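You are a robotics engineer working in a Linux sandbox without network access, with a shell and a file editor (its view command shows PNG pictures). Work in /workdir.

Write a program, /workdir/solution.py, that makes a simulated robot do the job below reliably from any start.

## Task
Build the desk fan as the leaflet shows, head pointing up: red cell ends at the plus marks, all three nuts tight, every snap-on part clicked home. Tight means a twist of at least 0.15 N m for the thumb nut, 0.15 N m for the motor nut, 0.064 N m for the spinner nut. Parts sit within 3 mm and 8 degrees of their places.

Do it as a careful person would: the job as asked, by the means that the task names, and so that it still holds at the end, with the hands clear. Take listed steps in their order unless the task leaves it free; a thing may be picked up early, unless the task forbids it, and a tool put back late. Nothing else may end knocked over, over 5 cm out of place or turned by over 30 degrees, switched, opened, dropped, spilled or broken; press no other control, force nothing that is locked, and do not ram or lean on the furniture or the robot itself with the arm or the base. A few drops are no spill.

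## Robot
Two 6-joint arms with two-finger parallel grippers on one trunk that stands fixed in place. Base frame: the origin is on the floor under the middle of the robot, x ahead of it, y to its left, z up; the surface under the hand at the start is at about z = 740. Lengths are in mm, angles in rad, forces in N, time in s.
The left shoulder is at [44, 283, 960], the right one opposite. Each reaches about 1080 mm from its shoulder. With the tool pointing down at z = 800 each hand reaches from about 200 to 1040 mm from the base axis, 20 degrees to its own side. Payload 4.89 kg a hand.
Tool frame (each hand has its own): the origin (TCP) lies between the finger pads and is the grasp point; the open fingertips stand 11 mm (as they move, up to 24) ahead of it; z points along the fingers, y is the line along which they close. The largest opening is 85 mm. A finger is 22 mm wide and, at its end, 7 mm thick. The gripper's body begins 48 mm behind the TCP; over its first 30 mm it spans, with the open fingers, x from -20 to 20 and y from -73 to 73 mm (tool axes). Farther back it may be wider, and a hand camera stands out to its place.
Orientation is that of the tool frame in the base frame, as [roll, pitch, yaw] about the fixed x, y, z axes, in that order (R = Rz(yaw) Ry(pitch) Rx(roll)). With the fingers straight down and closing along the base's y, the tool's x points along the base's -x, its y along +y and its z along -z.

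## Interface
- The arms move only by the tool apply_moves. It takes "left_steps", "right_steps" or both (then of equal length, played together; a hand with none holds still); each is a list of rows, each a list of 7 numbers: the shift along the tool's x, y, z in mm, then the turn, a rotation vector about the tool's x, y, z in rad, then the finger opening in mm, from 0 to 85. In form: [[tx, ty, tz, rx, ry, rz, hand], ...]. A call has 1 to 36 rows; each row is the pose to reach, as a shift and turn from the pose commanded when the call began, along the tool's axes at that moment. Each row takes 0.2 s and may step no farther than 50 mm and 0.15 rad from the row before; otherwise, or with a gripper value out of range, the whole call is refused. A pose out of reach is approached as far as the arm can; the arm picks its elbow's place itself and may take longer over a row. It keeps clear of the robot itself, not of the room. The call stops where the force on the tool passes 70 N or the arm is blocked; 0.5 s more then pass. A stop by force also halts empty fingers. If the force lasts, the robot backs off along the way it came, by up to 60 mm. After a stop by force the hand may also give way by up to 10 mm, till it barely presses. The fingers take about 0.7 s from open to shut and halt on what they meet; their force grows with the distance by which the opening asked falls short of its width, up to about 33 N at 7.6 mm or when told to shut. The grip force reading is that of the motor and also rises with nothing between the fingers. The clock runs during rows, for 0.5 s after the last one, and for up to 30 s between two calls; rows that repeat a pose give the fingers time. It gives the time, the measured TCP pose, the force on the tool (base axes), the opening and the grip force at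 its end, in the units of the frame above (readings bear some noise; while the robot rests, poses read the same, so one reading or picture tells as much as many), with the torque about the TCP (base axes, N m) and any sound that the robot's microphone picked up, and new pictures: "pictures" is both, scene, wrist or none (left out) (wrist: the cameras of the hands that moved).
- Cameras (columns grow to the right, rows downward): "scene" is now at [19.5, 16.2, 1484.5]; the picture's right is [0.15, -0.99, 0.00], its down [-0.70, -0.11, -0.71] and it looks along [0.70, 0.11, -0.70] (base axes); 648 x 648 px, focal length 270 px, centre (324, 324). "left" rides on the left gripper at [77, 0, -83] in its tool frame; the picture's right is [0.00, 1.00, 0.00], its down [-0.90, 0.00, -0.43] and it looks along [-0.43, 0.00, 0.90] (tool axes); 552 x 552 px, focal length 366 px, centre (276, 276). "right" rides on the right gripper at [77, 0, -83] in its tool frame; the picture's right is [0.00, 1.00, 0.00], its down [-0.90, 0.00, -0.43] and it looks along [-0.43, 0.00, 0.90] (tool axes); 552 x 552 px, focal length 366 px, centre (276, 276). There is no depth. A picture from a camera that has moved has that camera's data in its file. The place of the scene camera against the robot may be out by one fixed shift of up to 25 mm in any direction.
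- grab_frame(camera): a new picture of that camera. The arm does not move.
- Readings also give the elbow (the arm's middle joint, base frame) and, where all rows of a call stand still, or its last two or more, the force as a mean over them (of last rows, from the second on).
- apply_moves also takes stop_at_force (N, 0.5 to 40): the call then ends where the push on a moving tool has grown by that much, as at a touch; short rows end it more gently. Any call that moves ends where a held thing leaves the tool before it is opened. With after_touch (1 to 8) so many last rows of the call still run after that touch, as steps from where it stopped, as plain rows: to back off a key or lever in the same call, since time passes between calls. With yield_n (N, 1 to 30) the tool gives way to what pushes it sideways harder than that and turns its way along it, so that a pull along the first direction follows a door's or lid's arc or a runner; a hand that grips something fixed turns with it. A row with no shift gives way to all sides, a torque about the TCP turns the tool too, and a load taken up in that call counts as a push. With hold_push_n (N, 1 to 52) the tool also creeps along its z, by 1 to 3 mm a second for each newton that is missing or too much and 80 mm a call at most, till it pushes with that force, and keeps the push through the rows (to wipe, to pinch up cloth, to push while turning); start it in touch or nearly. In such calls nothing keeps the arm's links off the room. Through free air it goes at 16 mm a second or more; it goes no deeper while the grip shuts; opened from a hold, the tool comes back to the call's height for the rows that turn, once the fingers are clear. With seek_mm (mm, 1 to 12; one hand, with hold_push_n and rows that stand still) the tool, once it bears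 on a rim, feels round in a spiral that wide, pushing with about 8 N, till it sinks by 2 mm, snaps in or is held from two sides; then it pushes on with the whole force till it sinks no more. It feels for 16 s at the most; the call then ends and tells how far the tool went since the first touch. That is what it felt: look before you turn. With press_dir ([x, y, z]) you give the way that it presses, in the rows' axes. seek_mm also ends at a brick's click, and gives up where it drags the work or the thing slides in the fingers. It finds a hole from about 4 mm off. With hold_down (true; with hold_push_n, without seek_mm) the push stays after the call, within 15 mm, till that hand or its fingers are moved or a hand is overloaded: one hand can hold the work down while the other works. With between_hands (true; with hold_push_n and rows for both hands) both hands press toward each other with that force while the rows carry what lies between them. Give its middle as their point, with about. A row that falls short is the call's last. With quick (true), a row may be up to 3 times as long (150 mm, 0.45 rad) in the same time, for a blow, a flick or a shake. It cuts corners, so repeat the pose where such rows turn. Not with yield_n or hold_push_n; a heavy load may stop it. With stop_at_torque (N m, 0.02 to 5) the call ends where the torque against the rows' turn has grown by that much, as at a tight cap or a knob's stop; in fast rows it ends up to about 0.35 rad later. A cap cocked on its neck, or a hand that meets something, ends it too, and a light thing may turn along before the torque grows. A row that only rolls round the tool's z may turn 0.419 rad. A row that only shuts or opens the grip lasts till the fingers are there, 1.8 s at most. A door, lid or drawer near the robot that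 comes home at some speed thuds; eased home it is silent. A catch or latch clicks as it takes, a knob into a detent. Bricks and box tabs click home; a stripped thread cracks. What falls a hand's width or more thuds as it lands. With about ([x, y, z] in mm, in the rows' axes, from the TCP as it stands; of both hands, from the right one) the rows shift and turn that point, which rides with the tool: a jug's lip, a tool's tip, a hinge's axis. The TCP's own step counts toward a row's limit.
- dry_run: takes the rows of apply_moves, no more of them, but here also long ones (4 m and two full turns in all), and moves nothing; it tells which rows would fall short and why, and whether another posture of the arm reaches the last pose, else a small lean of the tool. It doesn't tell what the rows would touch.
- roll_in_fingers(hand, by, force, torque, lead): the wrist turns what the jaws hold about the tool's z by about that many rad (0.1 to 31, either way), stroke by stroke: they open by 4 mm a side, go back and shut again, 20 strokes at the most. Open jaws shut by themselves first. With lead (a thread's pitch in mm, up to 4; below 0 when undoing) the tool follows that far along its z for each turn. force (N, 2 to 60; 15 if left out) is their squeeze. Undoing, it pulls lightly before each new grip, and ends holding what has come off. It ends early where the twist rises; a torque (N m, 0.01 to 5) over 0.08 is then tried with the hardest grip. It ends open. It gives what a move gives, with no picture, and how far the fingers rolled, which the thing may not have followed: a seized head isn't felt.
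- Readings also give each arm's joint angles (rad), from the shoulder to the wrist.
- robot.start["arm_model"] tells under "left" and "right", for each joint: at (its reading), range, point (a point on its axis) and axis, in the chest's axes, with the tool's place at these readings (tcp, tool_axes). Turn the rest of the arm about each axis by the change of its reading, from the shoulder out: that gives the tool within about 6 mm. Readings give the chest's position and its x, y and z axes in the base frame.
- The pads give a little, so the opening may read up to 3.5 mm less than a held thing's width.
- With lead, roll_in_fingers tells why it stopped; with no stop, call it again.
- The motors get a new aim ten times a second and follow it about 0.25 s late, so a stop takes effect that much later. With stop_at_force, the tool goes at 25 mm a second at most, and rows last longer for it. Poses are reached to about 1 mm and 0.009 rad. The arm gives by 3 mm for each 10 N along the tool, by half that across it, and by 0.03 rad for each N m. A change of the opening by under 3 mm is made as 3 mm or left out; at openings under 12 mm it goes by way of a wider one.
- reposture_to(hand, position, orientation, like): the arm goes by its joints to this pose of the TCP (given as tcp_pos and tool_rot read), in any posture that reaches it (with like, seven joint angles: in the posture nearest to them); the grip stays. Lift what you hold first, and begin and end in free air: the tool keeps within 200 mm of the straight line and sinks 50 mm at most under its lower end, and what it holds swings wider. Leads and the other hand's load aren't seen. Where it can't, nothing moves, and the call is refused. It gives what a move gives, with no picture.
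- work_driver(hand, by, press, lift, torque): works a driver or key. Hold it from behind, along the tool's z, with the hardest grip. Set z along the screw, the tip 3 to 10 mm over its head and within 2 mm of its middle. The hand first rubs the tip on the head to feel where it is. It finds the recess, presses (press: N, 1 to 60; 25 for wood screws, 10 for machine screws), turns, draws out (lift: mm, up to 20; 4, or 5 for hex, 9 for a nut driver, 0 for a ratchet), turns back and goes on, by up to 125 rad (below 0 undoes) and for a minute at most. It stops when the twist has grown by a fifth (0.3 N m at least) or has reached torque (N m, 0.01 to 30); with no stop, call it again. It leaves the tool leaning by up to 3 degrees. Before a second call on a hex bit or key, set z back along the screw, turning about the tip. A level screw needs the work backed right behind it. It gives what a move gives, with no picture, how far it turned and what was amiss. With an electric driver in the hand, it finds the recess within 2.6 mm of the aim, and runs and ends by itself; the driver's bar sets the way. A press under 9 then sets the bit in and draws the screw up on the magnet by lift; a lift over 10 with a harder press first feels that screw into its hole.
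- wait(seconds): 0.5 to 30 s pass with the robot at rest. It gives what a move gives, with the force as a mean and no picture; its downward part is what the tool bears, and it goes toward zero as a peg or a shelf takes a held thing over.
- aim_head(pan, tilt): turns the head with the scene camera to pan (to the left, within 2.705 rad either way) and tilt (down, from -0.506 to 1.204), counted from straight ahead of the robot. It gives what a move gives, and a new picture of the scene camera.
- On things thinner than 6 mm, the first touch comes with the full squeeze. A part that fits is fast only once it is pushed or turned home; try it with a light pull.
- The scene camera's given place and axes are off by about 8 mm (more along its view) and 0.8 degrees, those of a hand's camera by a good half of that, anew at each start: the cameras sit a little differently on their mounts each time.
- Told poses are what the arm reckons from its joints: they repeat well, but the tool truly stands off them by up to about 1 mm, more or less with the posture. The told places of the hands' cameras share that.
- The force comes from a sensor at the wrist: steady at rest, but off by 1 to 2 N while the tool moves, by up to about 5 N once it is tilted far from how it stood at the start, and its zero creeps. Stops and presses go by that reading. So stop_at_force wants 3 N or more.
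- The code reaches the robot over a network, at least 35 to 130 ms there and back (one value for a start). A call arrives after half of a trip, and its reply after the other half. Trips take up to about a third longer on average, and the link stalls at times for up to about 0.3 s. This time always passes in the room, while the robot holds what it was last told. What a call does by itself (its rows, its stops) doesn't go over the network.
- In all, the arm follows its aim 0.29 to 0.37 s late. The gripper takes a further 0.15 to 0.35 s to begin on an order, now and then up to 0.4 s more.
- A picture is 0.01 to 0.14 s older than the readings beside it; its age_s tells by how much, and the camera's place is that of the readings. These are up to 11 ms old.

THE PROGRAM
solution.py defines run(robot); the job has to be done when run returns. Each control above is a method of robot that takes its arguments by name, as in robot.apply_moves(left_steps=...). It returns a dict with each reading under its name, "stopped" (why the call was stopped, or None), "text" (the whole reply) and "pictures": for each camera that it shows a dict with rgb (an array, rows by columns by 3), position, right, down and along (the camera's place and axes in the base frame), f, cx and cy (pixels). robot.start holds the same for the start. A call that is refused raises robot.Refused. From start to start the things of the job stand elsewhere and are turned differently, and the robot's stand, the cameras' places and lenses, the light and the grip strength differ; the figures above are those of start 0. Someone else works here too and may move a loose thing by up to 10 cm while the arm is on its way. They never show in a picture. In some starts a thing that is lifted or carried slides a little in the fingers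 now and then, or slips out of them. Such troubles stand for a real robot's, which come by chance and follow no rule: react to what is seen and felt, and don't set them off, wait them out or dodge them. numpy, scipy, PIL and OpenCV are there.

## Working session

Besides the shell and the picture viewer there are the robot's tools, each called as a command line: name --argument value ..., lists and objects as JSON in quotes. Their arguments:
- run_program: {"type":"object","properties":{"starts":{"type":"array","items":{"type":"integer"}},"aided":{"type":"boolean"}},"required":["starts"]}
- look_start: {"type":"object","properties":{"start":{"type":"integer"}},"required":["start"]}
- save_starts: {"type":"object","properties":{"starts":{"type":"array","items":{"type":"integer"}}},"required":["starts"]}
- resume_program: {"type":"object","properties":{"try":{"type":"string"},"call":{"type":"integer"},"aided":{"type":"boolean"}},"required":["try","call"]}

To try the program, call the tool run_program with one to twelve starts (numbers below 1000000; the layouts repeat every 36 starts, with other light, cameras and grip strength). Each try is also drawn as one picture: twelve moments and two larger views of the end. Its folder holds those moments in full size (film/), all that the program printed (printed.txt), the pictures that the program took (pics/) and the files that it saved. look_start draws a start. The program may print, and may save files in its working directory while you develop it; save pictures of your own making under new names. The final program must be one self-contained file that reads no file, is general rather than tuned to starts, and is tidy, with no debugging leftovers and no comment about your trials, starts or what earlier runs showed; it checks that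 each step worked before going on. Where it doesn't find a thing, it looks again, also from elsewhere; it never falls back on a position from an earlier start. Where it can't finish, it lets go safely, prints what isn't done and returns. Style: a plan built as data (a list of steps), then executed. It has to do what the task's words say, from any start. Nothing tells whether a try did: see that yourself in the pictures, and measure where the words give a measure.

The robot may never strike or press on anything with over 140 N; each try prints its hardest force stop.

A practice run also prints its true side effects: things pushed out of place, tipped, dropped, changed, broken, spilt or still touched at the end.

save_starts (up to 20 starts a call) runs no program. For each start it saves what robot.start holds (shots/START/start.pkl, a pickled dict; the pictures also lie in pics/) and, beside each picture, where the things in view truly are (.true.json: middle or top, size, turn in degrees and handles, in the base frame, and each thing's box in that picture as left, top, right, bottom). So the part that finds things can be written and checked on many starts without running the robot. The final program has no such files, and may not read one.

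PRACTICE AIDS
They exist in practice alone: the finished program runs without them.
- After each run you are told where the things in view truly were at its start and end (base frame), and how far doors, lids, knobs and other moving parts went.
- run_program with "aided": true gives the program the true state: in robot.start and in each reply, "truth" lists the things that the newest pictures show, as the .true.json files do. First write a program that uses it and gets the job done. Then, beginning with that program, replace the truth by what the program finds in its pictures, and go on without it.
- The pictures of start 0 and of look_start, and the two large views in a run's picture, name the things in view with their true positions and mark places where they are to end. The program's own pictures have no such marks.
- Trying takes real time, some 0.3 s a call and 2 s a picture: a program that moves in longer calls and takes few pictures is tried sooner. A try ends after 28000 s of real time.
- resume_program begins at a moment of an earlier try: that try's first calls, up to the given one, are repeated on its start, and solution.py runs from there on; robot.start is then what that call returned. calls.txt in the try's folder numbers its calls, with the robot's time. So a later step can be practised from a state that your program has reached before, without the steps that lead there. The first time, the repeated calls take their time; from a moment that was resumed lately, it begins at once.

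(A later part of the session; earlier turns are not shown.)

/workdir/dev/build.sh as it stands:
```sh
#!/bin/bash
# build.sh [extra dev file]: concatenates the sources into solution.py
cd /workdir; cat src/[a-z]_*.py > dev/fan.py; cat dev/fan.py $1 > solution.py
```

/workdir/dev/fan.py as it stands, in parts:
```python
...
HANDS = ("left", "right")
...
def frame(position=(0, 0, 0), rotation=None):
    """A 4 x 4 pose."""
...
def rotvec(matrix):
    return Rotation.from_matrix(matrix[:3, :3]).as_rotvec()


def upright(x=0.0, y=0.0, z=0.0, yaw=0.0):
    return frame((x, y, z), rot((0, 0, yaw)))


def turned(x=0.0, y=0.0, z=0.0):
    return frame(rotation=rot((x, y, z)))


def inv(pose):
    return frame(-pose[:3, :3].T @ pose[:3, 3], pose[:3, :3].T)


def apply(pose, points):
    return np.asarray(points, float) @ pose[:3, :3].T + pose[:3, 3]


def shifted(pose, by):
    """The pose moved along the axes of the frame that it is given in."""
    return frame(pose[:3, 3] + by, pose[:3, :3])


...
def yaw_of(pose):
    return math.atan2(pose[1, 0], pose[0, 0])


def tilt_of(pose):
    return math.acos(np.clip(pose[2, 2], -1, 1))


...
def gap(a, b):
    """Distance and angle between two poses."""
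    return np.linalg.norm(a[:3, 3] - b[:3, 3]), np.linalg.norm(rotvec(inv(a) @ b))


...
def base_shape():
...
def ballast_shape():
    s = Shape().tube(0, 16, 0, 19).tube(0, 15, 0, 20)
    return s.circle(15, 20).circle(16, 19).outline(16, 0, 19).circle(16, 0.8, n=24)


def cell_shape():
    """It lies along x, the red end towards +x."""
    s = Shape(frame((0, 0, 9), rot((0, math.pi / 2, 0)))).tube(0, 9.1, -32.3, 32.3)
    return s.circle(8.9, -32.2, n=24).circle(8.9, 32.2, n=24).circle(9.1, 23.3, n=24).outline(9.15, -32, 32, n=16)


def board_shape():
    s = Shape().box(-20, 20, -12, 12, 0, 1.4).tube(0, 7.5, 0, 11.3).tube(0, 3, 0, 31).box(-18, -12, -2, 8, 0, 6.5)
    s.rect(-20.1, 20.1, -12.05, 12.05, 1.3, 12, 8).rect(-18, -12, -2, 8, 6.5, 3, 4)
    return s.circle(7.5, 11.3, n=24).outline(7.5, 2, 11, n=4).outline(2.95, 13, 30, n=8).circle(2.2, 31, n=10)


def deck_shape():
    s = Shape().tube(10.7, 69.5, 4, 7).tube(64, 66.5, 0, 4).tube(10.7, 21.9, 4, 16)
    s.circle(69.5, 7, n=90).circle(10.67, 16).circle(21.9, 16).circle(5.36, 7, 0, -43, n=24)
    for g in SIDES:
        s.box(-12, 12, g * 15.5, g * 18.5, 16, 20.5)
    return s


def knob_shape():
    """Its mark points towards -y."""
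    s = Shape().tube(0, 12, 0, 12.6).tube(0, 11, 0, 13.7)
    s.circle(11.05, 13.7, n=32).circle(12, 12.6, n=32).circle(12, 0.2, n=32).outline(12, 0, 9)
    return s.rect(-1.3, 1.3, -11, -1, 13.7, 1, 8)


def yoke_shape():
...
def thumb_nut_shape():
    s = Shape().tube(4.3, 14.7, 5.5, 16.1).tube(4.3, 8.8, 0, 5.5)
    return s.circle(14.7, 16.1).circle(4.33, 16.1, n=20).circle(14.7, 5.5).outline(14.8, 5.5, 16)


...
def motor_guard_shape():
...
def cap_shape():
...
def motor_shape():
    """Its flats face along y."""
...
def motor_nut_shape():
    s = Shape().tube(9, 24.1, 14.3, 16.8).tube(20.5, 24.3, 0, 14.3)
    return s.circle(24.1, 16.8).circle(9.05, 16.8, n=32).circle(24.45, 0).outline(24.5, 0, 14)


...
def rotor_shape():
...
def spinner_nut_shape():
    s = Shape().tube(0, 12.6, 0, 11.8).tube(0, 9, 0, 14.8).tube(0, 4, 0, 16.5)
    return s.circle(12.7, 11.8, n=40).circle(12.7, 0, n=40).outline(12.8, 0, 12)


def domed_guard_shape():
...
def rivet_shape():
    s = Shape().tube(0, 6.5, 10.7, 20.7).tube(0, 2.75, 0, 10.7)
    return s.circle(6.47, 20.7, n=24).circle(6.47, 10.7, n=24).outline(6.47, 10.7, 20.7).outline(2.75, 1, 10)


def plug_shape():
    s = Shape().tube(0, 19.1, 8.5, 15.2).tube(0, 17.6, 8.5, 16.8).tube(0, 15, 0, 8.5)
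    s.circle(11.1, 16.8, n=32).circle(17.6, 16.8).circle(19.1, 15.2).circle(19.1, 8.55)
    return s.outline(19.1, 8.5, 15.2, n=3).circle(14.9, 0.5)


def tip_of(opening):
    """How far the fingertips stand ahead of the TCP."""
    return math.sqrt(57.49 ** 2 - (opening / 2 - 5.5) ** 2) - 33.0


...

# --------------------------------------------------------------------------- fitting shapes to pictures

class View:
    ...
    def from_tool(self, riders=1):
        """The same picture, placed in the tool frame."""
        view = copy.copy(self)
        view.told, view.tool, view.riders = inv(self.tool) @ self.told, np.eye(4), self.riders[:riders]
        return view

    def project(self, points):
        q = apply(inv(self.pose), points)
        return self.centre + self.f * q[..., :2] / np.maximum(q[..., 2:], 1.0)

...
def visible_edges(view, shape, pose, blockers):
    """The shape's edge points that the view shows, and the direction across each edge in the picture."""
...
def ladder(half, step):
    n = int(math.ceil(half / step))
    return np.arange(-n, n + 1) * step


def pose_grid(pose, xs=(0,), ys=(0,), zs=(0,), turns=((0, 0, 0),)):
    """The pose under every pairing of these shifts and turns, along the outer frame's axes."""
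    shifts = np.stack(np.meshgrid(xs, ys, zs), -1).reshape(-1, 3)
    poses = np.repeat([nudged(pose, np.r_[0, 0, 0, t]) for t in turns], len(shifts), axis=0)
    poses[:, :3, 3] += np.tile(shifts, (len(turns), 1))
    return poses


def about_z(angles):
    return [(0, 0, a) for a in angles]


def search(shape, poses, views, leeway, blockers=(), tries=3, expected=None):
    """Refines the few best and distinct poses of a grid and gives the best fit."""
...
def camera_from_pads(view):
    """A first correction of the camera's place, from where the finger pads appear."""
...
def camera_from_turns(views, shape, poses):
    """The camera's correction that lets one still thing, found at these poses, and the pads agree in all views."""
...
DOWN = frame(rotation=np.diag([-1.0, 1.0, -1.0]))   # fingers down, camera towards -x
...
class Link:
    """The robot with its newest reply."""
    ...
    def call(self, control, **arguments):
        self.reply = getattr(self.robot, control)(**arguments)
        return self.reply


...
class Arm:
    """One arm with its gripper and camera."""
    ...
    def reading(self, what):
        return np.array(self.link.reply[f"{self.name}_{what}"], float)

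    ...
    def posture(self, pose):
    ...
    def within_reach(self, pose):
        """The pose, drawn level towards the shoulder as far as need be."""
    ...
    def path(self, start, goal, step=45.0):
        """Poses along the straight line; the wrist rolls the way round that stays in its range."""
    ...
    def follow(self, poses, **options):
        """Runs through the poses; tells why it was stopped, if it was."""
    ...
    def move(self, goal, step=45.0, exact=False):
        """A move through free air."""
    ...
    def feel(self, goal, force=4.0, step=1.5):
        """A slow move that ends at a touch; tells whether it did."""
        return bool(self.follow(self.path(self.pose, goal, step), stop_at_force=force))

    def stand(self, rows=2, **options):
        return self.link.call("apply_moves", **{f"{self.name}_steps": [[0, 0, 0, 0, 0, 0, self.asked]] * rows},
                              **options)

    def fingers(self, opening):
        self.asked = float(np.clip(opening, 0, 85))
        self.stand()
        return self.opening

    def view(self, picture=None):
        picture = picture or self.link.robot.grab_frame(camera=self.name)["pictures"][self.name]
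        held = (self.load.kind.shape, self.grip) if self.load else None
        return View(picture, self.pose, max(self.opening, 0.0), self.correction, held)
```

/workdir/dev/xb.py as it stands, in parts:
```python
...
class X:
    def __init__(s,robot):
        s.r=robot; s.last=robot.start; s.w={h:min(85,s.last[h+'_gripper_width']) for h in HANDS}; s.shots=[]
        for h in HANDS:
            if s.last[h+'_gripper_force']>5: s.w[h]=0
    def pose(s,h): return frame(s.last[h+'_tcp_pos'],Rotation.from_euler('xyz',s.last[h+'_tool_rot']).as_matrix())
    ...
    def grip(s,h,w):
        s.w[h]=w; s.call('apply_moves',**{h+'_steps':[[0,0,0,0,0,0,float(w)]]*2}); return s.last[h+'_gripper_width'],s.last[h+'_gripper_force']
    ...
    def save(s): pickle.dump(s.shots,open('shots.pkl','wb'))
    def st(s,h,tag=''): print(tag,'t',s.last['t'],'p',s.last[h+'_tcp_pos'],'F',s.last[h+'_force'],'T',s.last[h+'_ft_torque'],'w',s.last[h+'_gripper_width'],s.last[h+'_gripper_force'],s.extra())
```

```bash
cd /workdir && cat > dev/e1.py <<'EOF'

# ---- experiment driver (dev only)
import pickle, time, sys, glob, os
from PIL import Image, ImageDraw
np.set_printoptions(precision=2, suppress=True, linewidth=170)
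D=math.radians
class K:
    def __init__(s,name,shape,period,width,tips): s.name,s.shape,s.period,s.width,s.tips=name,shape,period,width,tips
KINDS={k.name:k for k in [K('base',base_shape(),2*math.pi,0,0),K('ballast',ballast_shape(),0,32,9),K('cell',cell_shape(),2*math.pi,18.2,5),
 K('board',board_shape(),2*math.pi,6,12.5),K('deck',deck_shape(),2*math.pi,43.8,7.7),K('knob',knob_shape(),2*math.pi,24,3),K('yoke',yoke_shape(),math.pi,29.6,0.8),
 K('tnut',thumb_nut_shape(),0,29.6,6.5),K('mguard',motor_guard_shape(),math.pi,39.6,12),K('cap',cap_shape(),math.pi,41.2,9.5),K('motor',motor_shape(),math.pi,24,22.5),
 K('mnut',motor_nut_shape(),0,49,5),K('rotor',rotor_shape(),2*math.pi/5,28,15),K('snut',spinner_nut_shape(),0,25.4,2.5),K('dguard',domed_guard_shape(),math.pi,36.8,30),
 K('rivet',rivet_shape(),0,13,11.5),K('plug',plug_shape(),0,38.2,9)]}
class Th:
    def __init__(s,kind,x,y,yaw=0,z=740): s.kindname=kind; s.pose=upright(x,y,z,D(yaw))
    @property
    def kind(s): return KINDS[s.kindname]
def P(T): return f'({T[0,3]:.2f},{T[1,3]:.2f},{T[2,3]:.2f}) yaw {math.degrees(yaw_of(T)):.1f} tilt {math.degrees(tilt_of(T)):.2f}'
class Counting:
    def __init__(s,robot,n): s._r=robot; s.n=n; s.start=robot.start; s.Refused=robot.Refused
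    def __getattr__(s,name):
        f=getattr(s._r,name)
        def g(**kw):
            r=f(**kw); s.n+=1
            ex=[l for l in r['text'].split('\n') if l and not l.startswith(('t:','left_','right_','chest','head pan'))] if name!='grab_frame' else []
            if ex: print(f'   [{s.n}] {name}',' | '.join(ex))
            return r
        return g
def overlay(view,items,name):
    S=2; im=Image.fromarray(view.rgb).resize((552*S,552*S),Image.LANCZOS); d=ImageDraw.Draw(im)
    for shape,pose,col in items:
        pts,_,_=visible_edges(view,shape,pose,[])
        for u,v in (view.project(apply(pose,pts))+.5)*S: d.ellipse([u-1,v-1,u+1,v+1],fill=col)
    im.save(name+'.jpg',quality=88)
class E:
    def __init__(s,robot,state=None):
        st=pickle.load(open(state,'rb')) if state else None
        s.r=Counting(robot,st['n'] if st else 0); s.link=Link(s.r); s.arms={h:Arm(s.link,h) for h in HANDS}; s.L,s.R=s.arms['left'],s.arms['right']; s.views=[]
        if st:
            s.T=st['T']
            for h in HANDS: a=s.arms[h]; a.correction,a.asked,a.grip=st[h][:3]; a.load=s.T.get(st[h][3])
        else:
            s.T=dict(base=Th('base',723.4,22.2,-96.4),ballast=Th('ballast',585.5,92.8),cell1=Th('cell',612,552,144),cell2=Th('cell',693,485.5,-98),board=Th('board',932,25,-66),
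              deck=Th('deck',648,216,-86),knob=Th('knob',941.4,297.2,-5),yoke=Th('yoke',777,219,-88),tnut=Th('tnut',598,-38),mguard=Th('mguard',668.7,-173,-90),
              cap1=Th('cap',875.7,205,56),cap2=Th('cap',866,-229,-153),motor=Th('motor',846.7,103,22),mnut=Th('mnut',834.7,-118.2),rotor=Th('rotor',826.4,448.4,-87),
              snut=Th('snut',655.5,-331),dguard=Th('dguard',853.5,-405.6,-101),rivet1=Th('rivet',849.8,276.5),rivet2=Th('rivet',940,150),plug=Th('plug',845.2,-33.4))
    def save(s,tag):
        st=dict(n=s.r.n,T=s.T,**{h:(a.correction,a.asked,a.grip,next((k for k,t in s.T.items() if t is a.load),None)) for h,a in s.arms.items()})
        pickle.dump(st,open(f'state_{tag}.pkl','wb')); print(f'=== state {tag} at call {s.r.n}')
        for t,v in s.views: v.cache={}
        pickle.dump(s.views,open('views.pkl','wb'))
    def view(s,a,tag):
        v=a.view(); s.views.append((f'{s.r.n}_{tag}',v)); return v
    def st(s,a,tag=''): print(f'  {tag} [{s.r.n}] p',a.reading('tcp_pos'),'F',a.reading('force'),'T',a.reading('ft_torque'),'w',a.opening,a.reading('gripper_force'))
    def travel(s,a,T,z=960):
        p=a.pose
        if np.linalg.norm((p-T)[:2,3])>25 or gap(p,T)[1]>.3:
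            if p[2,3]<z-2: a.move(a.within_reach(shifted(p,(0,0,z-p[2,3]))))
            a.move(a.within_reach(shifted(T,(0,0,max(0,z-T[2,3])))))
        a.move(T,exact=True)
    def park(s,a): s.travel(a,upright(380,a.side*480,1020)@DOWN,1020)
    def heading(s,a,p): 
        T=upright(*p[:3])@DOWN; return -a.posture(T).roll
    def calibrate(s,a,name):
        t=s.T[name]; v=a.view(s.r.start['pictures'][a.name]) if False else s.view(a,'pads')
        a.correction,share=camera_from_pads(v); print(a.name,'pads',a.correction[:3,3],rotvec(a.correction)*1e3,share)
        c=t.pose[:3,3]; h=s.heading(a,c); views=[];poses=[]
        for dyaw,z,back in ((-80,125,0),(0,125,0),(80,125,0),(0,190,-45)):
            s.travel(a,upright(c[0],c[1],c[2]+z,h+D(dyaw))@frame((-back,0,0))@DOWN,c[2]+z-3)
            v=s.view(a,'cal'); f=search(t.kind.shape,pose_grid(t.pose,ladder(6,.8),ladder(6,.8),turns=about_z(ladder(.04,.02))),[v],[5,5,3,.01,.01,.1])
            print('  ',P(f.pose),round(f.share,2),f.count); views.append(v); poses.append(f.pose)
        a.correction,f=camera_from_turns(views,t.kind.shape,poses); t.pose=f.pose
        print(a.name,'turns',a.correction[:3,3],rotvec(a.correction)*1e3,P(f.pose),round(f.share,2))
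    def find(s,a,t,views,half=3,dyaw=.06,blockers=(),z=.4,tilt=.002):
        k=t.kind; turns=about_z(ladder(dyaw,.03)) if k.period else about_z([0])
        f=search(k.shape,pose_grid(t.pose,ladder(half,.7),ladder(half,.7),turns=turns),views,[5,5,z,tilt,tilt,.2 if k.period else 0],blockers)
        print(f'  find {t.kindname}',P(f.pose),'share',round(f.share,2),f.count,'moved',(f.pose-t.pose)[:3,3]); return f
    def grasp(s,k,yaw,lean=0,off=(0,0),roll=0,tips=None):
        tips=k.tips if tips is None else tips
        low=6.5*math.sin(abs(lean))-4.5*(1-math.cos(lean))
        return upright(off[0],off[1],tips+low+4*math.cos(lean),yaw)@turned(x=roll)@turned(y=-lean)@DOWN@frame((0,0,4-tip_of(k.width)))
    def truth(s,name):
        for t in s.link.reply.get('truth') or []:
            if t['name']==name: print('   truth',t)
    def pick(s,a,name,G,opening=None,half=3,dyaw=.06):
        t=s.T[name]; k=t.kind; a.asked=85.
        for trial in range(3):
            T=t.pose@G; s.travel(a,a.within_reach(shifted(T,(0,0,70))),900)
            v=s.view(a,name+'_pre'); f=s.find(a,t,[v],half,dyaw)
            if f.share<.5:
                g=pose_grid(t.pose,ladder(100,1.3),ladder(100,1.3),turns=about_z(ladder(.2,.1) if k.period else [0]))
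                f=search(k.shape,g,[v],[5,5,.4,.002,.002,.2 if k.period else 0],expected=t.pose); print('  wide',P(f.pose),f.share)
            moved=gap(f.pose,t.pose)[0]; t.pose=f.pose
            if moved<8: break
        overlay(v,[(k.shape,t.pose,'red')],f'{s.r.n}_{name}_pre')
        T=t.pose@G; a.asked=opening or min(85,k.width+16)
        a.move(shifted(T,(0,0,25)),exact=True); 
        if a.feel(T,6,5): s.st(a,'touched on the way down')
        a.move(T,exact=True); a.fingers(0); s.st(a,'gripped')
        a.load=t; a.grip=inv(a.pose)@t.pose; a.grip[1,3]=inv(G)[1,3]
        a.move(a.within_reach(shifted(T,(0,0,60)))); s.st(a,'lifted')
    def inhand(s,a,v):
        k=a.load.kind; own=v.from_tool()
        f=search(k.shape,pose_grid(a.grip,ladder(1.5,.5),ladder(1.5,.5)),[own],[1,1,.3,.01,.01,.03 if k.period else 0])
        print('  in hand',(f.pose-a.grip)[:3,3],rotvec(f.pose[:3,:3]@a.grip[:3,:3].T)*1e3,'share',round(f.share,2),f.count,'spread',f.spread[:3]); a.grip=f.pose; v.riders[1]=(k.shape,f.pose); return f
    def over(s,a,ref,local,hover,blockers=(),z=960,fit=True):
        """carry to the place; ref: thing whose frame holds the place"""
        t=s.T[ref]; goal=lambda: t.pose@local@inv(a.grip)
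        T=shifted(goal(),(0,0,hover)); views=[]
        s.travel(a,a.within_reach(shifted(T,(0,0,25))@frame((-60,0,0))),z); views.append(s.view(a,'place0'))
        s.travel(a,T,0); views.append(s.view(a,'place1')); s.inhand(a,views[1]); views[0].riders[1]=views[1].riders[1]
        if fit: t.pose=s.find(a,t,views,2,.03,[(s.T[b].kind.shape,s.T[b].pose) for b in blockers],z=1,tilt=.004).pose
        own=views[1].from_tool(); 
        overlay(views[1],[(t.kind.shape,t.pose,'red')],f'{s.r.n}_place'); overlay(own,[(a.load.kind.shape,a.grip,'yellow')],f'{s.r.n}_own')
        return goal()
    def down(s,a,T,above,below=4,force=4,step=1.0):
        a.move(shifted(T,(0,0,above)),exact=True); hit=a.feel(shifted(T,(0,0,-below)),force,step)
        s.where(a,T,f'down hit={hit}'); return hit
    def where(s,a,T,tag): print(f'  {tag} [{s.r.n}] off',(a.pose-T)[:3,3],'F',a.reading('force'),'T',a.reading('ft_torque'),'w',a.opening)
    def press(s,a,T,forces,rows=8,**kw):
        for F in forces:
            d=a.pose[:3,:3].T@[0,0,-1]
            a.stand(rows,hold_push_n=F,press_dir=[float(x) for x in d],**kw); s.where(a,T,f'press {F}')
    def release(s,a,extra=7,up=60):
        t=a.load; t.pose=a.pose@a.grip; a.load=None; a.fingers(t.kind.width+extra); a.move(a.within_reach(shifted(a.pose,(0,0,up))))
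    def check(s,a,name,ref,blockers=(),z=3):
        t=s.T[name]; a.asked=85.; a.stand(3); v1=s.view(a,name+'_after'); a.move(a.within_reach(a.pose@frame((-70,0,0)))); v2=s.view(a,name+'_after2')
        f=search(t.kind.shape,pose_grid(t.pose,ladder(1.4,.7),ladder(1.4,.7),ladder(z,.7)),[v1,v2],[3,3,3,.05,.05,.2 if t.kind.period else 0],[(s.T[b].kind.shape,s.T[b].pose) for b in blockers]); t.pose=f.pose
        print(f'  check {name} in {ref}:',P(inv(s.T[ref].pose)@f.pose),round(f.share,2),f.count); overlay(v1,[(t.kind.shape,t.pose,'red')],f'{s.r.n}_{name}_after')
    def best_yaw(s,a,name,options):
        t=s.T[name]; return min(options,key=lambda y:abs(a.posture(t.pose@upright(yaw=y)@DOWN).roll))
EOF
cat > dev/r1.py <<'EOF'
def run(robot):
    e=E(robot); L,R,T=e.L,e.R,e.T
    e.park(R); e.calibrate(L,'base'); e.park(L)
    keep=T['base'].pose; e.calibrate(R,'base'); e.calibrate(R,'mguard'); T['base'].pose=keep; e.park(R); e.save('cal')
    # ballast: tool x along base y
    t=T['ballast']; t.pose=upright(*t.pose[:3,3],yaw_of(T['base'].pose))
    e.pick(L,'ballast',e.grasp(t.kind,D(90)))
    G=e.over(L,'base',upright(0,42,6),65,z=900); e.down(L,G,12); e.press(L,G,[5,15]); e.press(L,G,[2]); e.release(L); e.check(L,'ballast','base',['base']); e.save('ballast')
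    for name,g in (('cell1',1),('cell2',-1)):
        t=T[name]; y=e.best_yaw(L,name,[0,math.pi])
        e.pick(L,name,e.grasp(t.kind,0,off=(-20,0)))
        G=e.over(L,'base',upright(g*37,0,6,D(90)),65,['ballast'],z=900); e.down(L,G,12); e.press(L,G,[5,12]); e.press(L,G,[2]); e.release(L,4); e.check(L,name,'base',['base']); e.save(name)
    t=T['board']; 
    e.pick(L,'board',e.grasp(t.kind,D(90),lean=D(20)))
    G=e.over(L,'base',upright(0,-43,6),65,['ballast','cell1','cell2'],z=900); e.down(L,G,12); e.press(L,G,[5,12,20]); e.press(L,G,[2]); e.release(L); e.check(L,'board','base',['base']); e.save('board')
EOF
python3 - <<'EOF'
import sys; sys.path.insert(0,'/workdir/dev')
exec(open('/workdir/dev/fan.py').read()+open('/workdir/dev/e1.py').read())
class R: pass
r=R(); r.start=pickle.load(open('/workdir/shots/3/start.pkl','rb')); r.Refused=Exception
e=E(r)
for name,G in (('cell1',e.grasp(KINDS['cell'],0,off=(-20,0))),('cell2',e.grasp(KINDS['cell'],0,off=(-20,0))),('board',e.grasp(KINDS['board'],D(90),lean=D(20))),('board',e.grasp(KINDS['board'],D(45),lean=D(20)))):
    for a in (e.L,e.R):
        T=e.T[name].pose@G; p=a.posture(T); print(name,a.name,T[:3,3],T[:3,2],p.stretch,p.roll,a.posture(shifted(T,(0,0,70))).stretch)
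EOF
```

```text
cell1 left [628.18 540.24 769.38] [ 0.  0. -1.] 467.92343322570514 2.071892639864476 480.67155493781286
cell1 right [628.18 540.24 769.38] [ 0.  0. -1.] 1008.9830475577504 1.5971641177353204 1014.9579275140077
cell2 left [695.78 505.31 769.38] [ 0.  0. -1.] 529.8258569289669 -2.0542412031790316 541.1175870687609
cell2 right [695.78 505.31 769.38] [ 0.  0. -1.] 1015.9543982133 -2.559556332614736 1021.8885181924456
board left [925.61  22.16 777.41] [ 0.31  0.14 -0.94] 793.630378311357 0.7383579754126248 798.4250692415567
board right [925.61  22.16 777.41] [ 0.31  0.14 -0.94] 785.2682355822947 0.08733474556119172 789.3357178695701
board left [925.47  27.5  777.41] [ 0.32 -0.12 -0.94] 763.3579342690284 -0.08474860943351123 767.5408427889336
board right [925.47  27.5  777.41] [ 0.32 -0.12 -0.94] 815.1002796341695 -0.7339223245119236 819.7607083972343
```

```bash
cd /workdir && cat dev/e1.py dev/r1.py > dev/tmp.py && dev/build.sh dev/tmp.py
```

```text
(no output)
```

run_program --starts '[3]' --aided true

```text
start 3: the program crashed; ended at 105 s after 81 calls; force stops 0; side effects: none; picture: runs/006_start3/film.png
truly, at the start (base frame, mm): round fan base middle [723.0, 22.0, 772.0], turned -96.0 degrees; steel ballast middle [585.0, 93.0, 750.0], turned -92.0 degrees; long cell middle [612.0, 552.0, 749.0], turned 144.0 degrees; long cell middle [693.0, 486.0, 749.0], turned -98.0 degrees; fan yoke middle [777.0, 219.0, 781.0], turned -88.0 degrees; motor guard middle [668.0, -173.0, 769.0], turned -90.0 degrees; large motor middle [846.0, 103.0, 774.0], turned 22.0 degrees; large rotor middle [829.0, 448.0, 751.0], turned -87.0 degrees; domed guard middle [853.0, -406.0, 759.0], turned -101.0 degrees; speed board middle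 [932.0, 25.0, 755.0], turned -66.0 degrees; base deck middle [648.0, 216.0, 750.0], turned -86.0 degrees; speed knob middle [941.0, 297.0, 747.0], turned -5.0 degrees; thumb nut middle [598.0, -38.0, 748.0], turned -137.0 degrees; pivot cap middle [876.0, 205.0, 748.0], turned 56.0 degrees; pivot cap middle [866.0, -229.0, 748.0], turned -153.0 degrees; motor nut middle [834.0, -118.0, 749.0], turned -6.0 degrees
truly, at the end (base frame, mm): round fan base middle [723.0, 22.0, 772.0], turned -96.0 degrees; steel ballast middle [585.0, 93.0, 750.0], turned -92.0 degrees; long cell middle [612.0, 552.0, 749.0], turned 144.0 degrees; long cell middle [693.0, 486.0, 749.0], turned -98.0 degrees; fan yoke middle [777.0, 219.0, 781.0], turned -88.0 degrees; motor guard middle [668.0, -173.0, 769.0], turned -90.0 degrees; large motor middle [846.0, 103.0, 774.0], turned 22.0 degrees; large rotor middle [829.0, 448.0, 751.0], turned -87.0 degrees; domed guard middle [853.0, -406.0, 759.0], turned -101.0 degrees; speed board middle [932.0, 25.0, 755.0], turned -66.0 degrees; base deck middle [648.0, 216.0, 750.0], turned -86.0 degrees; speed knob middle [941.0, 297.0, 747.0], turned -5.0 degrees; thumb nut middle [598.0, -38.0, 748.0], turned -137.0 degrees; pivot cap middle [876.0, 205.0, 748.0], turned 56.0 degrees; pivot cap middle [866.0, -229.0, 748.0], turned -153.0 degrees; motor nut middle [834.0, -118.0, 749.0], turned -6.0 degrees
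t joints allow a turn about the tool's z of: [2.967, -2.967]
   [63] apply_moves right joints allow a turn about the tool's z of: [2.967, -2.967]
   [64] apply_moves right joints allow a turn about the tool's z of: [2.967, -2.967]
   (668.34,-172.60,739.64) yaw -90.1 tilt 0.15 0.94 327
   [66] apply_moves right joints allow a turn about the tool's z of: [4.363, -1.571]
   [67] apply_moves right joints allow a turn about the tool's z of: [4.363, -1.571]
   [68] apply_moves right joints allow a turn about the tool's z of: [4.363, -1.571]
   [69] apply_moves right joints allow a turn about the tool's z of: [4.363, -1.571]
   (668.87,-173.07,739.41) yaw -90.2 tilt 0.10 0.94 324
   [71] apply_moves right joints allow a turn about the tool's z of: [4.363, -1.571]
   [72] apply_moves right joints allow a turn about the tool's z of: [2.967, -2.967]
   [73] apply_moves right joints allow a turn about the tool's z of: [2.967, -2.967]
   [74] apply_moves right joints allow a turn about the tool's z of: [2.967, -2.967]
   [75] apply_moves right joints allow a turn about the tool's z of: [2.967, -2.967]
   (668.27,-173.00,739.64) yaw -90.1 tilt 0.14 0.96 295
right turns [ 1.21 -0.07 13.45] [ 3.6  -7.94  4.82] (668.74,-172.71,739.64) yaw -90.4 tilt 0.11 0.92
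   [77] apply_moves right joints allow a turn about the tool's z of: [2.967, -2.967]
   [78] apply_moves right joints allow a turn about the tool's z of: [3.665, -2.443]
   [79] apply_moves right joints allow a turn about the tool's z of: [3.665, -2.443]
   [80] apply_moves right joints allow a turn about the tool's z of: [3.665, -2.443]
   [81] apply_moves right joints allow a turn about the tool's z of: [3.665, -2.443]
Traceback (most recent call last):
  File "solution.py", line 885, in run
    keep=T['base'].pose; e.calibrate(R,'base'); e.calibrate(R,'mguard'); T['base'].pose=keep; e.park(R); e.save('cal')
                                                                                                         ~~~~~~^^^^^^^
  File "solution.py", line 799, in save
    pickle.dump(st,open(f'state_{tag}.pkl','wb')); print(f'=== state {tag} at call {s.r.n}')
    ~~~~~~~~~~~^^^^^^^^^^^^^^^^^^^^^^^^^^^^^^^^^^
_pickle.PicklingError: Can't pickle <class '<run_path>.Th'>: import of module '<run_path>' failed
```

```bash
cd /workdir && grep -v "joints allow" runs/006_start3/printed.txt | head -30; python3 - <<'EOF'
s=open('dev/e1.py').read()
s=s.replace("'chest','head pan'))]","'chest','head pan')) and 'joints allow' not in l]")
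s=s.replace("s.T=st['T']\n","s.T={}\n            for k,(kind,pose) in st['T'].items(): s.T[k]=Th(kind,0,0); s.T[k].pose=pose\n")
s=s.replace("st=dict(n=s.r.n,T=s.T,","st=dict(n=s.r.n,T={k:(t.kindname,t.pose) for k,t in s.T.items()},")
s=s.replace("""        for t,v in s.views: v.cache={}
        pickle.dump(s.views,open('views.pkl','wb'))""","""        pickle.dump([(t,dict(rgb=v.rgb,f=v.f,centre=v.centre,told=v.told,tool=v.tool,opening=v.opening,correction=v.correction,grip=v.riders[1][1] if len(v.riders)>1 else None)) for t,v in s.views],open('views.pkl','wb'))""")
open('dev/e1.py','w').write(s)
EOF
cat > dev/x.sh <<'EOF'
#!/bin/bash
cd /workdir; cat dev/e1.py $1 > dev/tmp.py; dev/build.sh dev/tmp.py
EOF
chmod +x dev/x.sh; dev/x.sh dev/r1.py
```

```text
left pads [-1.66 -0.23  6.38] [-6.33  4.89  4.01] 0.8521223068237305
   (723.06,22.60,740.18) yaw -95.8 tilt 0.09 0.91 434
   (723.11,22.13,740.28) yaw -95.8 tilt 0.09 0.88 428
   (723.45,21.89,740.11) yaw -95.8 tilt 0.10 0.9 434
   (722.94,21.67,740.07) yaw -95.8 tilt 0.34 0.9 432
left turns [-1.01 -0.35  6.9 ] [-6.87  2.47 11.45] (723.37,22.27,739.68) yaw -96.2 tilt 0.12 0.9
right pads [ 0.79 -0.25 13.11] [ 3.81 -7.51  0.2 ] 1.0
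   (722.57,22.95,740.53) yaw -96.4 tilt 0.19 0.87 431
   (722.80,22.46,740.58) yaw -96.4 tilt 0.12 0.89 429
   (723.65,22.71,740.53) yaw -96.3 tilt 0.02 0.85 433
   (722.97,22.15,740.58) yaw -96.4 tilt 0.22 0.9 432
right turns [ 1.52 -0.33 13.31] [ 1.88 -9.41  4.71] (723.10,22.96,740.50) yaw -96.7 tilt 0.19 0.87
right pads [ 1.05 -0.32 13.26] [ 4.26 -7.06  1.18] 1.0
   (668.51,-172.44,739.80) yaw -90.2 tilt 0.14 0.91 311
   (668.34,-172.60,739.64) yaw -90.1 tilt 0.15 0.94 327
   (668.87,-173.07,739.41) yaw -90.2 tilt 0.10 0.94 324
   (668.27,-173.00,739.64) yaw -90.1 tilt 0.14 0.96 295
right turns [ 1.21 -0.07 13.45] [ 3.6  -7.94  4.82] (668.74,-172.71,739.64) yaw -90.4 tilt 0.11 0.92
Traceback (most recent call last):
  File "solution.py", line 885, in run
    keep=T['base'].pose; e.calibrate(R,'base'); e.calibrate(R,'mguard'); T['base'].pose=keep; e.park(R); e.save('cal')
                                                                                                         ~~~~~~^^^^^^^
  File "solution.py", line 799, in save
    pickle.dump(st,open(f'state_{tag}.pkl','wb')); print(f'=== state {tag} at call {s.r.n}')
    ~~~~~~~~~~~^^^^^^^^^^^^^^^^^^^^^^^^^^^^^^^^^^
_pickle.PicklingError: Can't pickle <class '<run_path>.Th'>: import of module '<run_path>' failed
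```

run_program --starts '[3]' --aided true

```text
start 3: the program ran to its end; ended at 299 s after 235 calls; force stops 0; side effects: none; picture: runs/007_start3/film.png
truly, at the start (base frame, mm): round fan base middle [723.0, 22.0, 772.0], turned -96.0 degrees; steel ballast middle [585.0, 93.0, 750.0], turned -92.0 degrees; long cell middle [612.0, 552.0, 749.0], turned 144.0 degrees; long cell middle [693.0, 486.0, 749.0], turned -98.0 degrees; fan yoke middle [777.0, 219.0, 781.0], turned -88.0 degrees; motor guard middle [668.0, -173.0, 769.0], turned -90.0 degrees; large motor middle [846.0, 103.0, 774.0], turned 22.0 degrees; large rotor middle [829.0, 448.0, 751.0], turned -87.0 degrees; domed guard middle [853.0, -406.0, 759.0], turned -101.0 degrees; speed board middle [932.0, 25.0, 755.0], turned -66.0 degrees; base deck middle [648.0, 216.0, 750.0], turned -86.0 degrees; speed knob middle [941.0, 297.0, 747.0], turned -5.0 degrees; thumb nut middle [598.0, -38.0, 748.0], turned -137.0 degrees; pivot cap middle [876.0, 205.0, 748.0], turned 56.0 degrees; pivot cap middle [866.0, -229.0, 748.0], turned -153.0 degrees; motor nut middle [834.0, -118.0, 749.0], turned -6.0 degrees
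truly, at the end (base frame, mm): round fan base middle [722.0, 22.0, 772.0], turned -96.0 degrees; steel ballast middle [764.0, 18.0, 756.0], turned -92.0 degrees; long cell middle [719.0, -13.0, 755.0], turned -6.0 degrees; long cell middle [726.0, 60.0, 755.0], turned -6.0 degrees; fan yoke middle [777.0, 219.0, 781.0], turned -88.0 degrees; motor guard middle [668.0, -173.0, 769.0], turned -90.0 degrees; large motor middle [846.0, 103.0, 774.0], turned 22.0 degrees; domed guard middle [853.0, -406.0, 759.0], turned -101.0 degrees; speed board middle [679.0, 27.0, 768.0], turned -96.0 degrees; base deck middle [648.0, 216.0, 750.0], turned -86.0 degrees; speed knob middle [941.0, 297.0, 747.0], turned -5.0 degrees; thumb nut middle [598.0, -38.0, 748.0], turned -137.0 degrees; pivot cap middle [876.0, 205.0, 748.0], turned 56.0 degrees; pivot cap middle [866.0, -229.0, 748.0], turned -153.0 degrees; motor nut middle [834.0, -118.0, 749.0], turned -6.0 degrees; spinner nut middle [655.0, -331.0, 748.0], turned 165.0 degrees
 0.12 0.01] w 18.0
  press 2 [150] off [-0.14 -0.5   2.24] F [0.3 0.2 1. ] T [-0.01  0.   -0.01] w 18.0
  check cell1 in base: (37.39,-1.61,7.68) yaw 89.0 tilt 0.49 0.79 154
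=== state cell1 at call 156
  find cell (693.28,486.06,739.57) yaw -98.2 tilt 0.04 share 0.83 82 moved [ 0.28  0.56 -0.43]
  gripped [170] p [696.3 506.2 769.2] F [ 0.2 -0.3  0.6] T [ 0.07  0.01 -0.01] w 18.4 31.9
  lifted [171] p [696.1 505.9 828.5] F [-0.3  0.  -0.2] T [ 0.01 -0.06  0.  ] w 18.4 32.0
  in hand [-0.75 -0.25 -0.13] [0.2  6.08 8.82] share 0.86 56 spread [0.25 0.11 0.22]
  find base (722.17,22.84,739.74) yaw -98.1 tilt 0.15 share 0.79 683 moved [-1.27  0.39  0.31]
   [186] apply_moves stopped in row 12 (left hand): the force on the tool changed by as much as was asked; the commanded pose now lies on the row's line, as far along as the tool got
  down hit=True [186] off [-0.47 -0.13  3.58] F [-0.1  0.6  1.4] T [-0.05  0.   -0.01] w 18.0
  press 5 [187] off [-0.37 -0.33  3.38] F [-1.1  0.7  4.7] T [ 0.    0.04 -0.02] w 18.0
  press 12 [188] off [0.23 0.07 1.38] F [-3.   3.8 11.7] T [ 0.15  0.17 -0.02] w 18.0
  press 2 [189] off [0.13 0.07 1.48] F [-0.5  2.4  1.6] T [ 0.14  0.04 -0.02] w 18.0
  check cell2 in base: (-37.48,-1.43,5.33) yaw 91.3 tilt 0.46 0.91 154
=== state cell2 at call 195
  find board (932.13,24.85,739.66) yaw -66.0 tilt 0.02 share 0.93 104 moved [ 0.13 -0.15 -0.34]
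  gripped [209] p [926.1  21.7 776.6] F [-0.6  0.4  0. ] T [-0.07 -0.08 -0.02] w 6.1 30.0
  lifted [210] p [924.6  21.6 836.8] F [-0.3  0.  -0.4] T [-0.01 -0.05 -0.01] w 6.1 30.1
  in hand [0.07 0.11 0.39] [0.69 0.6  1.93] share 0.77 42 spread [0.16 0.05 0.19]
  find base (721.78,22.20,739.56) yaw -96.7 tilt 0.28 share 0.78 555 moved [-0.39 -0.64 -0.18]
   [225] apply_moves stopped in row 8 (left hand): the force on the tool changed by as much as was asked; the commanded pose now lies on the row's line, as far along as the tool got
  down hit=True [225] off [-0.43  0.54  6.58] F [0.2 0.2 0.5] T [-0.05  0.01 -0.03] w 6.1
  press 5 [226] off [-0.43  0.54  6.38] F [-1.2  0.6  4.2] T [-0.01 -0.02 -0.03] w 6.1
  press 12 [227] off [-0.23  0.44  6.28] F [-5.2  1.8 11.9] T [ 0.    0.05 -0.02] w 6.1
   [228] apply_moves heard: snap
  press 20 [228] off [-0.53  0.44  5.48] F [-8.1  3.2 19.5] T [ 0.02 -0.07  0.01] w 6.1
  press 2 [229] off [-0.13  0.44  5.58] F [-3.5  0.6  2.5] T [-0.01 -0.03 -0.01] w 6.1
  check board in base: (-0.51,-41.94,10.88) yaw -0.3 tilt 0.37 0.87 203
=== state board at call 235
```

```bash
cd /workdir; cat runs/007_start3/printed.txt
```

```text
left pads [-1.71 -0.26  6.38] [-6.72  5.1   3.57] 0.8580639362335205
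   (723.06,22.49,740.12) yaw -95.8 tilt 0.09 0.88 435
   (723.21,22.12,740.29) yaw -95.7 tilt 0.12 0.88 429
   (723.34,22.09,740.06) yaw -95.7 tilt 0.18 0.89 434
   (723.19,21.26,740.06) yaw -95.8 tilt 0.26 0.9 432
left turns [ 0.04 -0.01  7.07] [-4.19 -3.57 19.5 ] (723.31,22.30,739.35) yaw -96.8 tilt 0.09 0.88
right pads [ 0.88  0.12 13.29] [ 3.36 -7.31  0.42] 1.0
   (722.78,22.89,740.53) yaw -96.4 tilt 0.21 0.87 432
   (723.41,22.80,740.61) yaw -96.4 tilt 0.14 0.86 427
   (723.38,23.15,740.42) yaw -96.3 tilt 0.05 0.85 432
   (723.47,22.74,740.42) yaw -96.4 tilt 0.20 0.89 432
right turns [ 1.35  0.01 13.53] [ 3.7  -8.15  2.34] (723.14,23.08,740.21) yaw -96.5 tilt 0.17 0.87
right pads [ 1.12 -0.3  13.34] [ 3.92 -6.97  2.32] 1.0
   (668.85,-172.18,739.58) yaw -90.2 tilt 0.19 0.91 313
   (668.35,-172.78,739.52) yaw -90.2 tilt 0.17 0.95 327
   (668.64,-172.94,739.53) yaw -90.2 tilt 0.09 0.93 324
   (668.57,-172.68,739.38) yaw -90.2 tilt 0.17 0.96 294
right turns [ 1.91  0.11 13.44] [  4.32 -11.64   5.06] (668.82,-172.70,739.55) yaw -90.5 tilt 0.15 0.92
=== state cal at call 79
  find ballast (585.52,92.72,739.80) yaw -96.8 tilt 0.01 share 0.82 120 moved [ 0.02 -0.08 -0.2 ]
  gripped [92] p [585.8  92.9 772. ] F [ 0.3 -0.4 -0.1] T [ 0.03 -0.01 -0.01] w 31.7 31.8
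  lifted [93] p [585.2  92.9 831.8] F [-0.3  0.3 -1.3] T [-0.05 -0.07 -0.01] w 31.7 31.8
  in hand [0.11 0.15 0.22] [ 0.4   3.21 -0.  ] share 0.86 89 spread [0.19 0.09 0.18]
  find base (723.03,23.01,739.37) yaw -96.9 tilt 0.14 share 0.84 628 moved [-0.27  0.71  0.03]
   [108] apply_moves stopped in row 16 (left hand): the force on the tool changed by as much as was asked; the commanded pose now lies on the row's line, as far along as the tool got
  down hit=True [108] off [0.15 0.11 0.18] F [0.4 0.  0.7] T [ 0.01 -0.02 -0.01] w 31.7
  press 5 [109] off [0.15 0.01 0.18] F [-0.2  0.4  4.5] T [ 0.02  0.08 -0.01] w 31.7
  press 15 [110] off [ 0.45 -0.19  0.08] F [-2.4  1.1 13.9] T [ 0.08  0.11 -0.01] w 31.7
  press 2 [111] off [ 0.55 -0.19  0.18] F [ 0.  -0.3  0.6] T [ 0.04 -0.03  0.  ] w 31.7
  check ballast in base: (0.31,42.01,6.62) yaw 0.1 tilt 1.29 0.78 209
=== state ballast at call 117
  find cell (613.15,551.89,739.99) yaw 143.9 tilt 0.02 share 0.95 82 moved [ 1.15 -0.11 -0.01]
  gripped [131] p [629.2 539.3 769.3] F [-0.1 -0.2  0.6] T [ 0.02 -0.03 -0.01] w 18.4 31.5
  lifted [132] p [629.7 539.9 829.9] F [ 0.1 -0.7 -0.4] T [ 0.09  0.03 -0.01] w 18.4 31.5
  in hand [-0.83 -0.02 -0.1 ] [ 0.29 12.53 11.6 ] share 0.96 58 spread [0.22 0.1  0.2 ]
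  find base (723.44,22.45,739.43) yaw -96.9 tilt 0.12 share 0.87 672 moved [ 0.41 -0.57  0.06]
   [147] apply_moves stopped in row 13 (left hand): the force on the tool changed by as much as was asked; the commanded pose now lies on the row's line, as far along as the tool got
  down hit=True [147] off [-0.34 -0.5   2.54] F [-0.1 -0.7 -0.3] T [-0.05  0.02  0.  ] w 18.0
  press 5 [148] off [-0.24 -0.4   2.14] F [-1.3 -0.2  4. ] T [-0.04 -0.01  0.  ] w 18.0
  press 12 [149] off [-0.14 -0.5   1.94] F [-2.9  1.6 10.6] T [0.03 0.12 0.01] w 18.0
  press 2 [150] off [-0.14 -0.5   2.24] F [0.3 0.2 1. ] T [-0.01  0.   -0.01] w 18.0
  check cell1 in base: (37.39,-1.61,7.68) yaw 89.0 tilt 0.49 0.79 154
=== state cell1 at call 156
  find cell (693.28,486.06,739.57) yaw -98.2 tilt 0.04 share 0.83 82 moved [ 0.28  0.56 -0.43]
  gripped [170] p [696.3 506.2 769.2] F [ 0.2 -0.3  0.6] T [ 0.07  0.01 -0.01] w 18.4 31.9
  lifted [171] p [696.1 505.9 828.5] F [-0.3  0.  -0.2] T [ 0.01 -0.06  0.  ] w 18.4 32.0
  in hand [-0.75 -0.25 -0.13] [0.2  6.08 8.82] share 0.86 56 spread [0.25 0.11 0.22]
  find base (722.17,22.84,739.74) yaw -98.1 tilt 0.15 share 0.79 683 moved [-1.27  0.39  0.31]
   [186] apply_moves stopped in row 12 (left hand): the force on the tool changed by as much as was asked; the commanded pose now lies on the row's line, as far along as the tool got
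  down hit=True [186] off [-0.47 -0.13  3.58] F [-0.1  0.6  1.4] T [-0.05  0.   -0.01] w 18.0
  press 5 [187] off [-0.37 -0.33  3.38] F [-1.1  0.7  4.7] T [ 0.    0.04 -0.02] w 18.0
  press 12 [188] off [0.23 0.07 1.38] F [-3.   3.8 11.7] T [ 0.15  0.17 -0.02] w 18.0
  press 2 [189] off [0.13 0.07 1.48] F [-0.5  2.4  1.6] T [ 0.14  0.04 -0.02] w 18.0
  check cell2 in base: (-37.48,-1.43,5.33) yaw 91.3 tilt 0.46 0.91 154
=== state cell2 at call 195
  find board (932.13,24.85,739.66) yaw -66.0 tilt 0.02 share 0.93 104 moved [ 0.13 -0.15 -0.34]
  gripped [209] p [926.1  21.7 776.6] F [-0.6  0.4  0. ] T [-0.07 -0.08 -0.02] w 6.1 30.0
  lifted [210] p [924.6  21.6 836.8] F [-0.3  0.  -0.4] T [-0.01 -0.05 -0.01] w 6.1 30.1
  in hand [0.07 0.11 0.39] [0.69 0.6  1.93] share 0.77 42 spread [0.16 0.05 0.19]
  find base (721.78,22.20,739.56) yaw -96.7 tilt 0.28 share 0.78 555 moved [-0.39 -0.64 -0.18]
   [225] apply_moves stopped in row 8 (left hand): the force on the tool changed by as much as was asked; the commanded pose now lies on the row's line, as far along as the tool got
  down hit=True [225] off [-0.43  0.54  6.58] F [0.2 0.2 0.5] T [-0.05  0.01 -0.03] w 6.1
  press 5 [226] off [-0.43  0.54  6.38] F [-1.2  0.6  4.2] T [-0.01 -0.02 -0.03] w 6.1
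  press 12 [227] off [-0.23  0.44  6.28] F [-5.2  1.8 11.9] T [ 0.    0.05 -0.02] w 6.1
   [228] apply_moves heard: snap
  press 20 [228] off [-0.53  0.44  5.48] F [-8.1  3.2 19.5] T [ 0.02 -0.07  0.01] w 6.1
  press 2 [229] off [-0.13  0.44  5.58] F [-3.5  0.6  2.5] T [-0.01 -0.03 -0.01] w 6.1
  check board in base: (-0.51,-41.94,10.88) yaw -0.3 tilt 0.37 0.87 203
=== state board at call 235
```

```bash
cd /workdir
cat > dev/r2.py <<'EOF'
def run(robot):
    e=E(robot,'/workdir/runs/007_start3/state_board.pkl'); L,R,T=e.L,e.R,e.T
    p0=L.pose
    for d in ((0,0,60),(80,0,0),(0,-3,0),(0,.5,0),(0,0,-1),(-80,40,0)):
        g=shifted(L.pose,d); L.follow(L.path(L.pose,g)); out=[(L.pose-g)[:3,3]]
        for i in range(2): L.stand(1); out.append((L.pose-g)[:3,3])
        print('settle',d,*out)
    t=T['deck']; e.pick(L,'deck',e.grasp(t.kind,D(90)))
    G=e.over(L,'base',upright(0,0,25.6),55,['ballast','cell1','cell2'],z=910); e.down(L,G,25); e.press(L,G,[5,10,15,20,26]); e.press(L,G,[2]); e.release(L); e.check(L,'deck','base'); e.truth('base deck'); e.save('deck')
    t=T['knob']; e.pick(L,'knob',e.grasp(t.kind,0,lean=D(10)))
    G=e.over(L,'deck',upright(0,-43,8),40,z=910); e.down(L,G,14); e.press(L,G,[5,10,15,20,26]); e.press(L,G,[2]); e.release(L); e.check(L,'knob','deck'); e.truth('speed knob'); e.save('knob')
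    t=T['yoke']; e.pick(L,'yoke',e.grasp(t.kind,0,off=(26,0)))
    G=e.over(L,'deck',upright(0,0,16),40,['knob'],z=930); e.down(L,G,26); e.press(L,G,[5,10,15]); e.press(L,G,[2]); e.release(L); e.check(L,'yoke','deck'); e.truth('fan yoke'); e.save('yoke')
    t=T['tnut']; t.pose=upright(*t.pose[:3,3],yaw_of(T['base'].pose)); e.pick(L,'tnut',e.grasp(t.kind,D(90)))
    G=e.over(L,'yoke',upright(0,0,7.4),35,z=950); e.down(L,G,22); e.press(L,G,[4]); e.save('tnut_on')
    for i in range(4):
        r=e.link.call('roll_in_fingers',hand='left',by=12.,force=15,torque=.18,lead=1.25); e.where(L,G,'rolled'); print(r['text']); e.view(L,'roll'); e.truth('thumb nut'); e.truth('round fan base')
        if r['stopped']: break
    e.save('tnut')
EOF
dev/x.sh dev/r2.py
```

```text
(no output)
```

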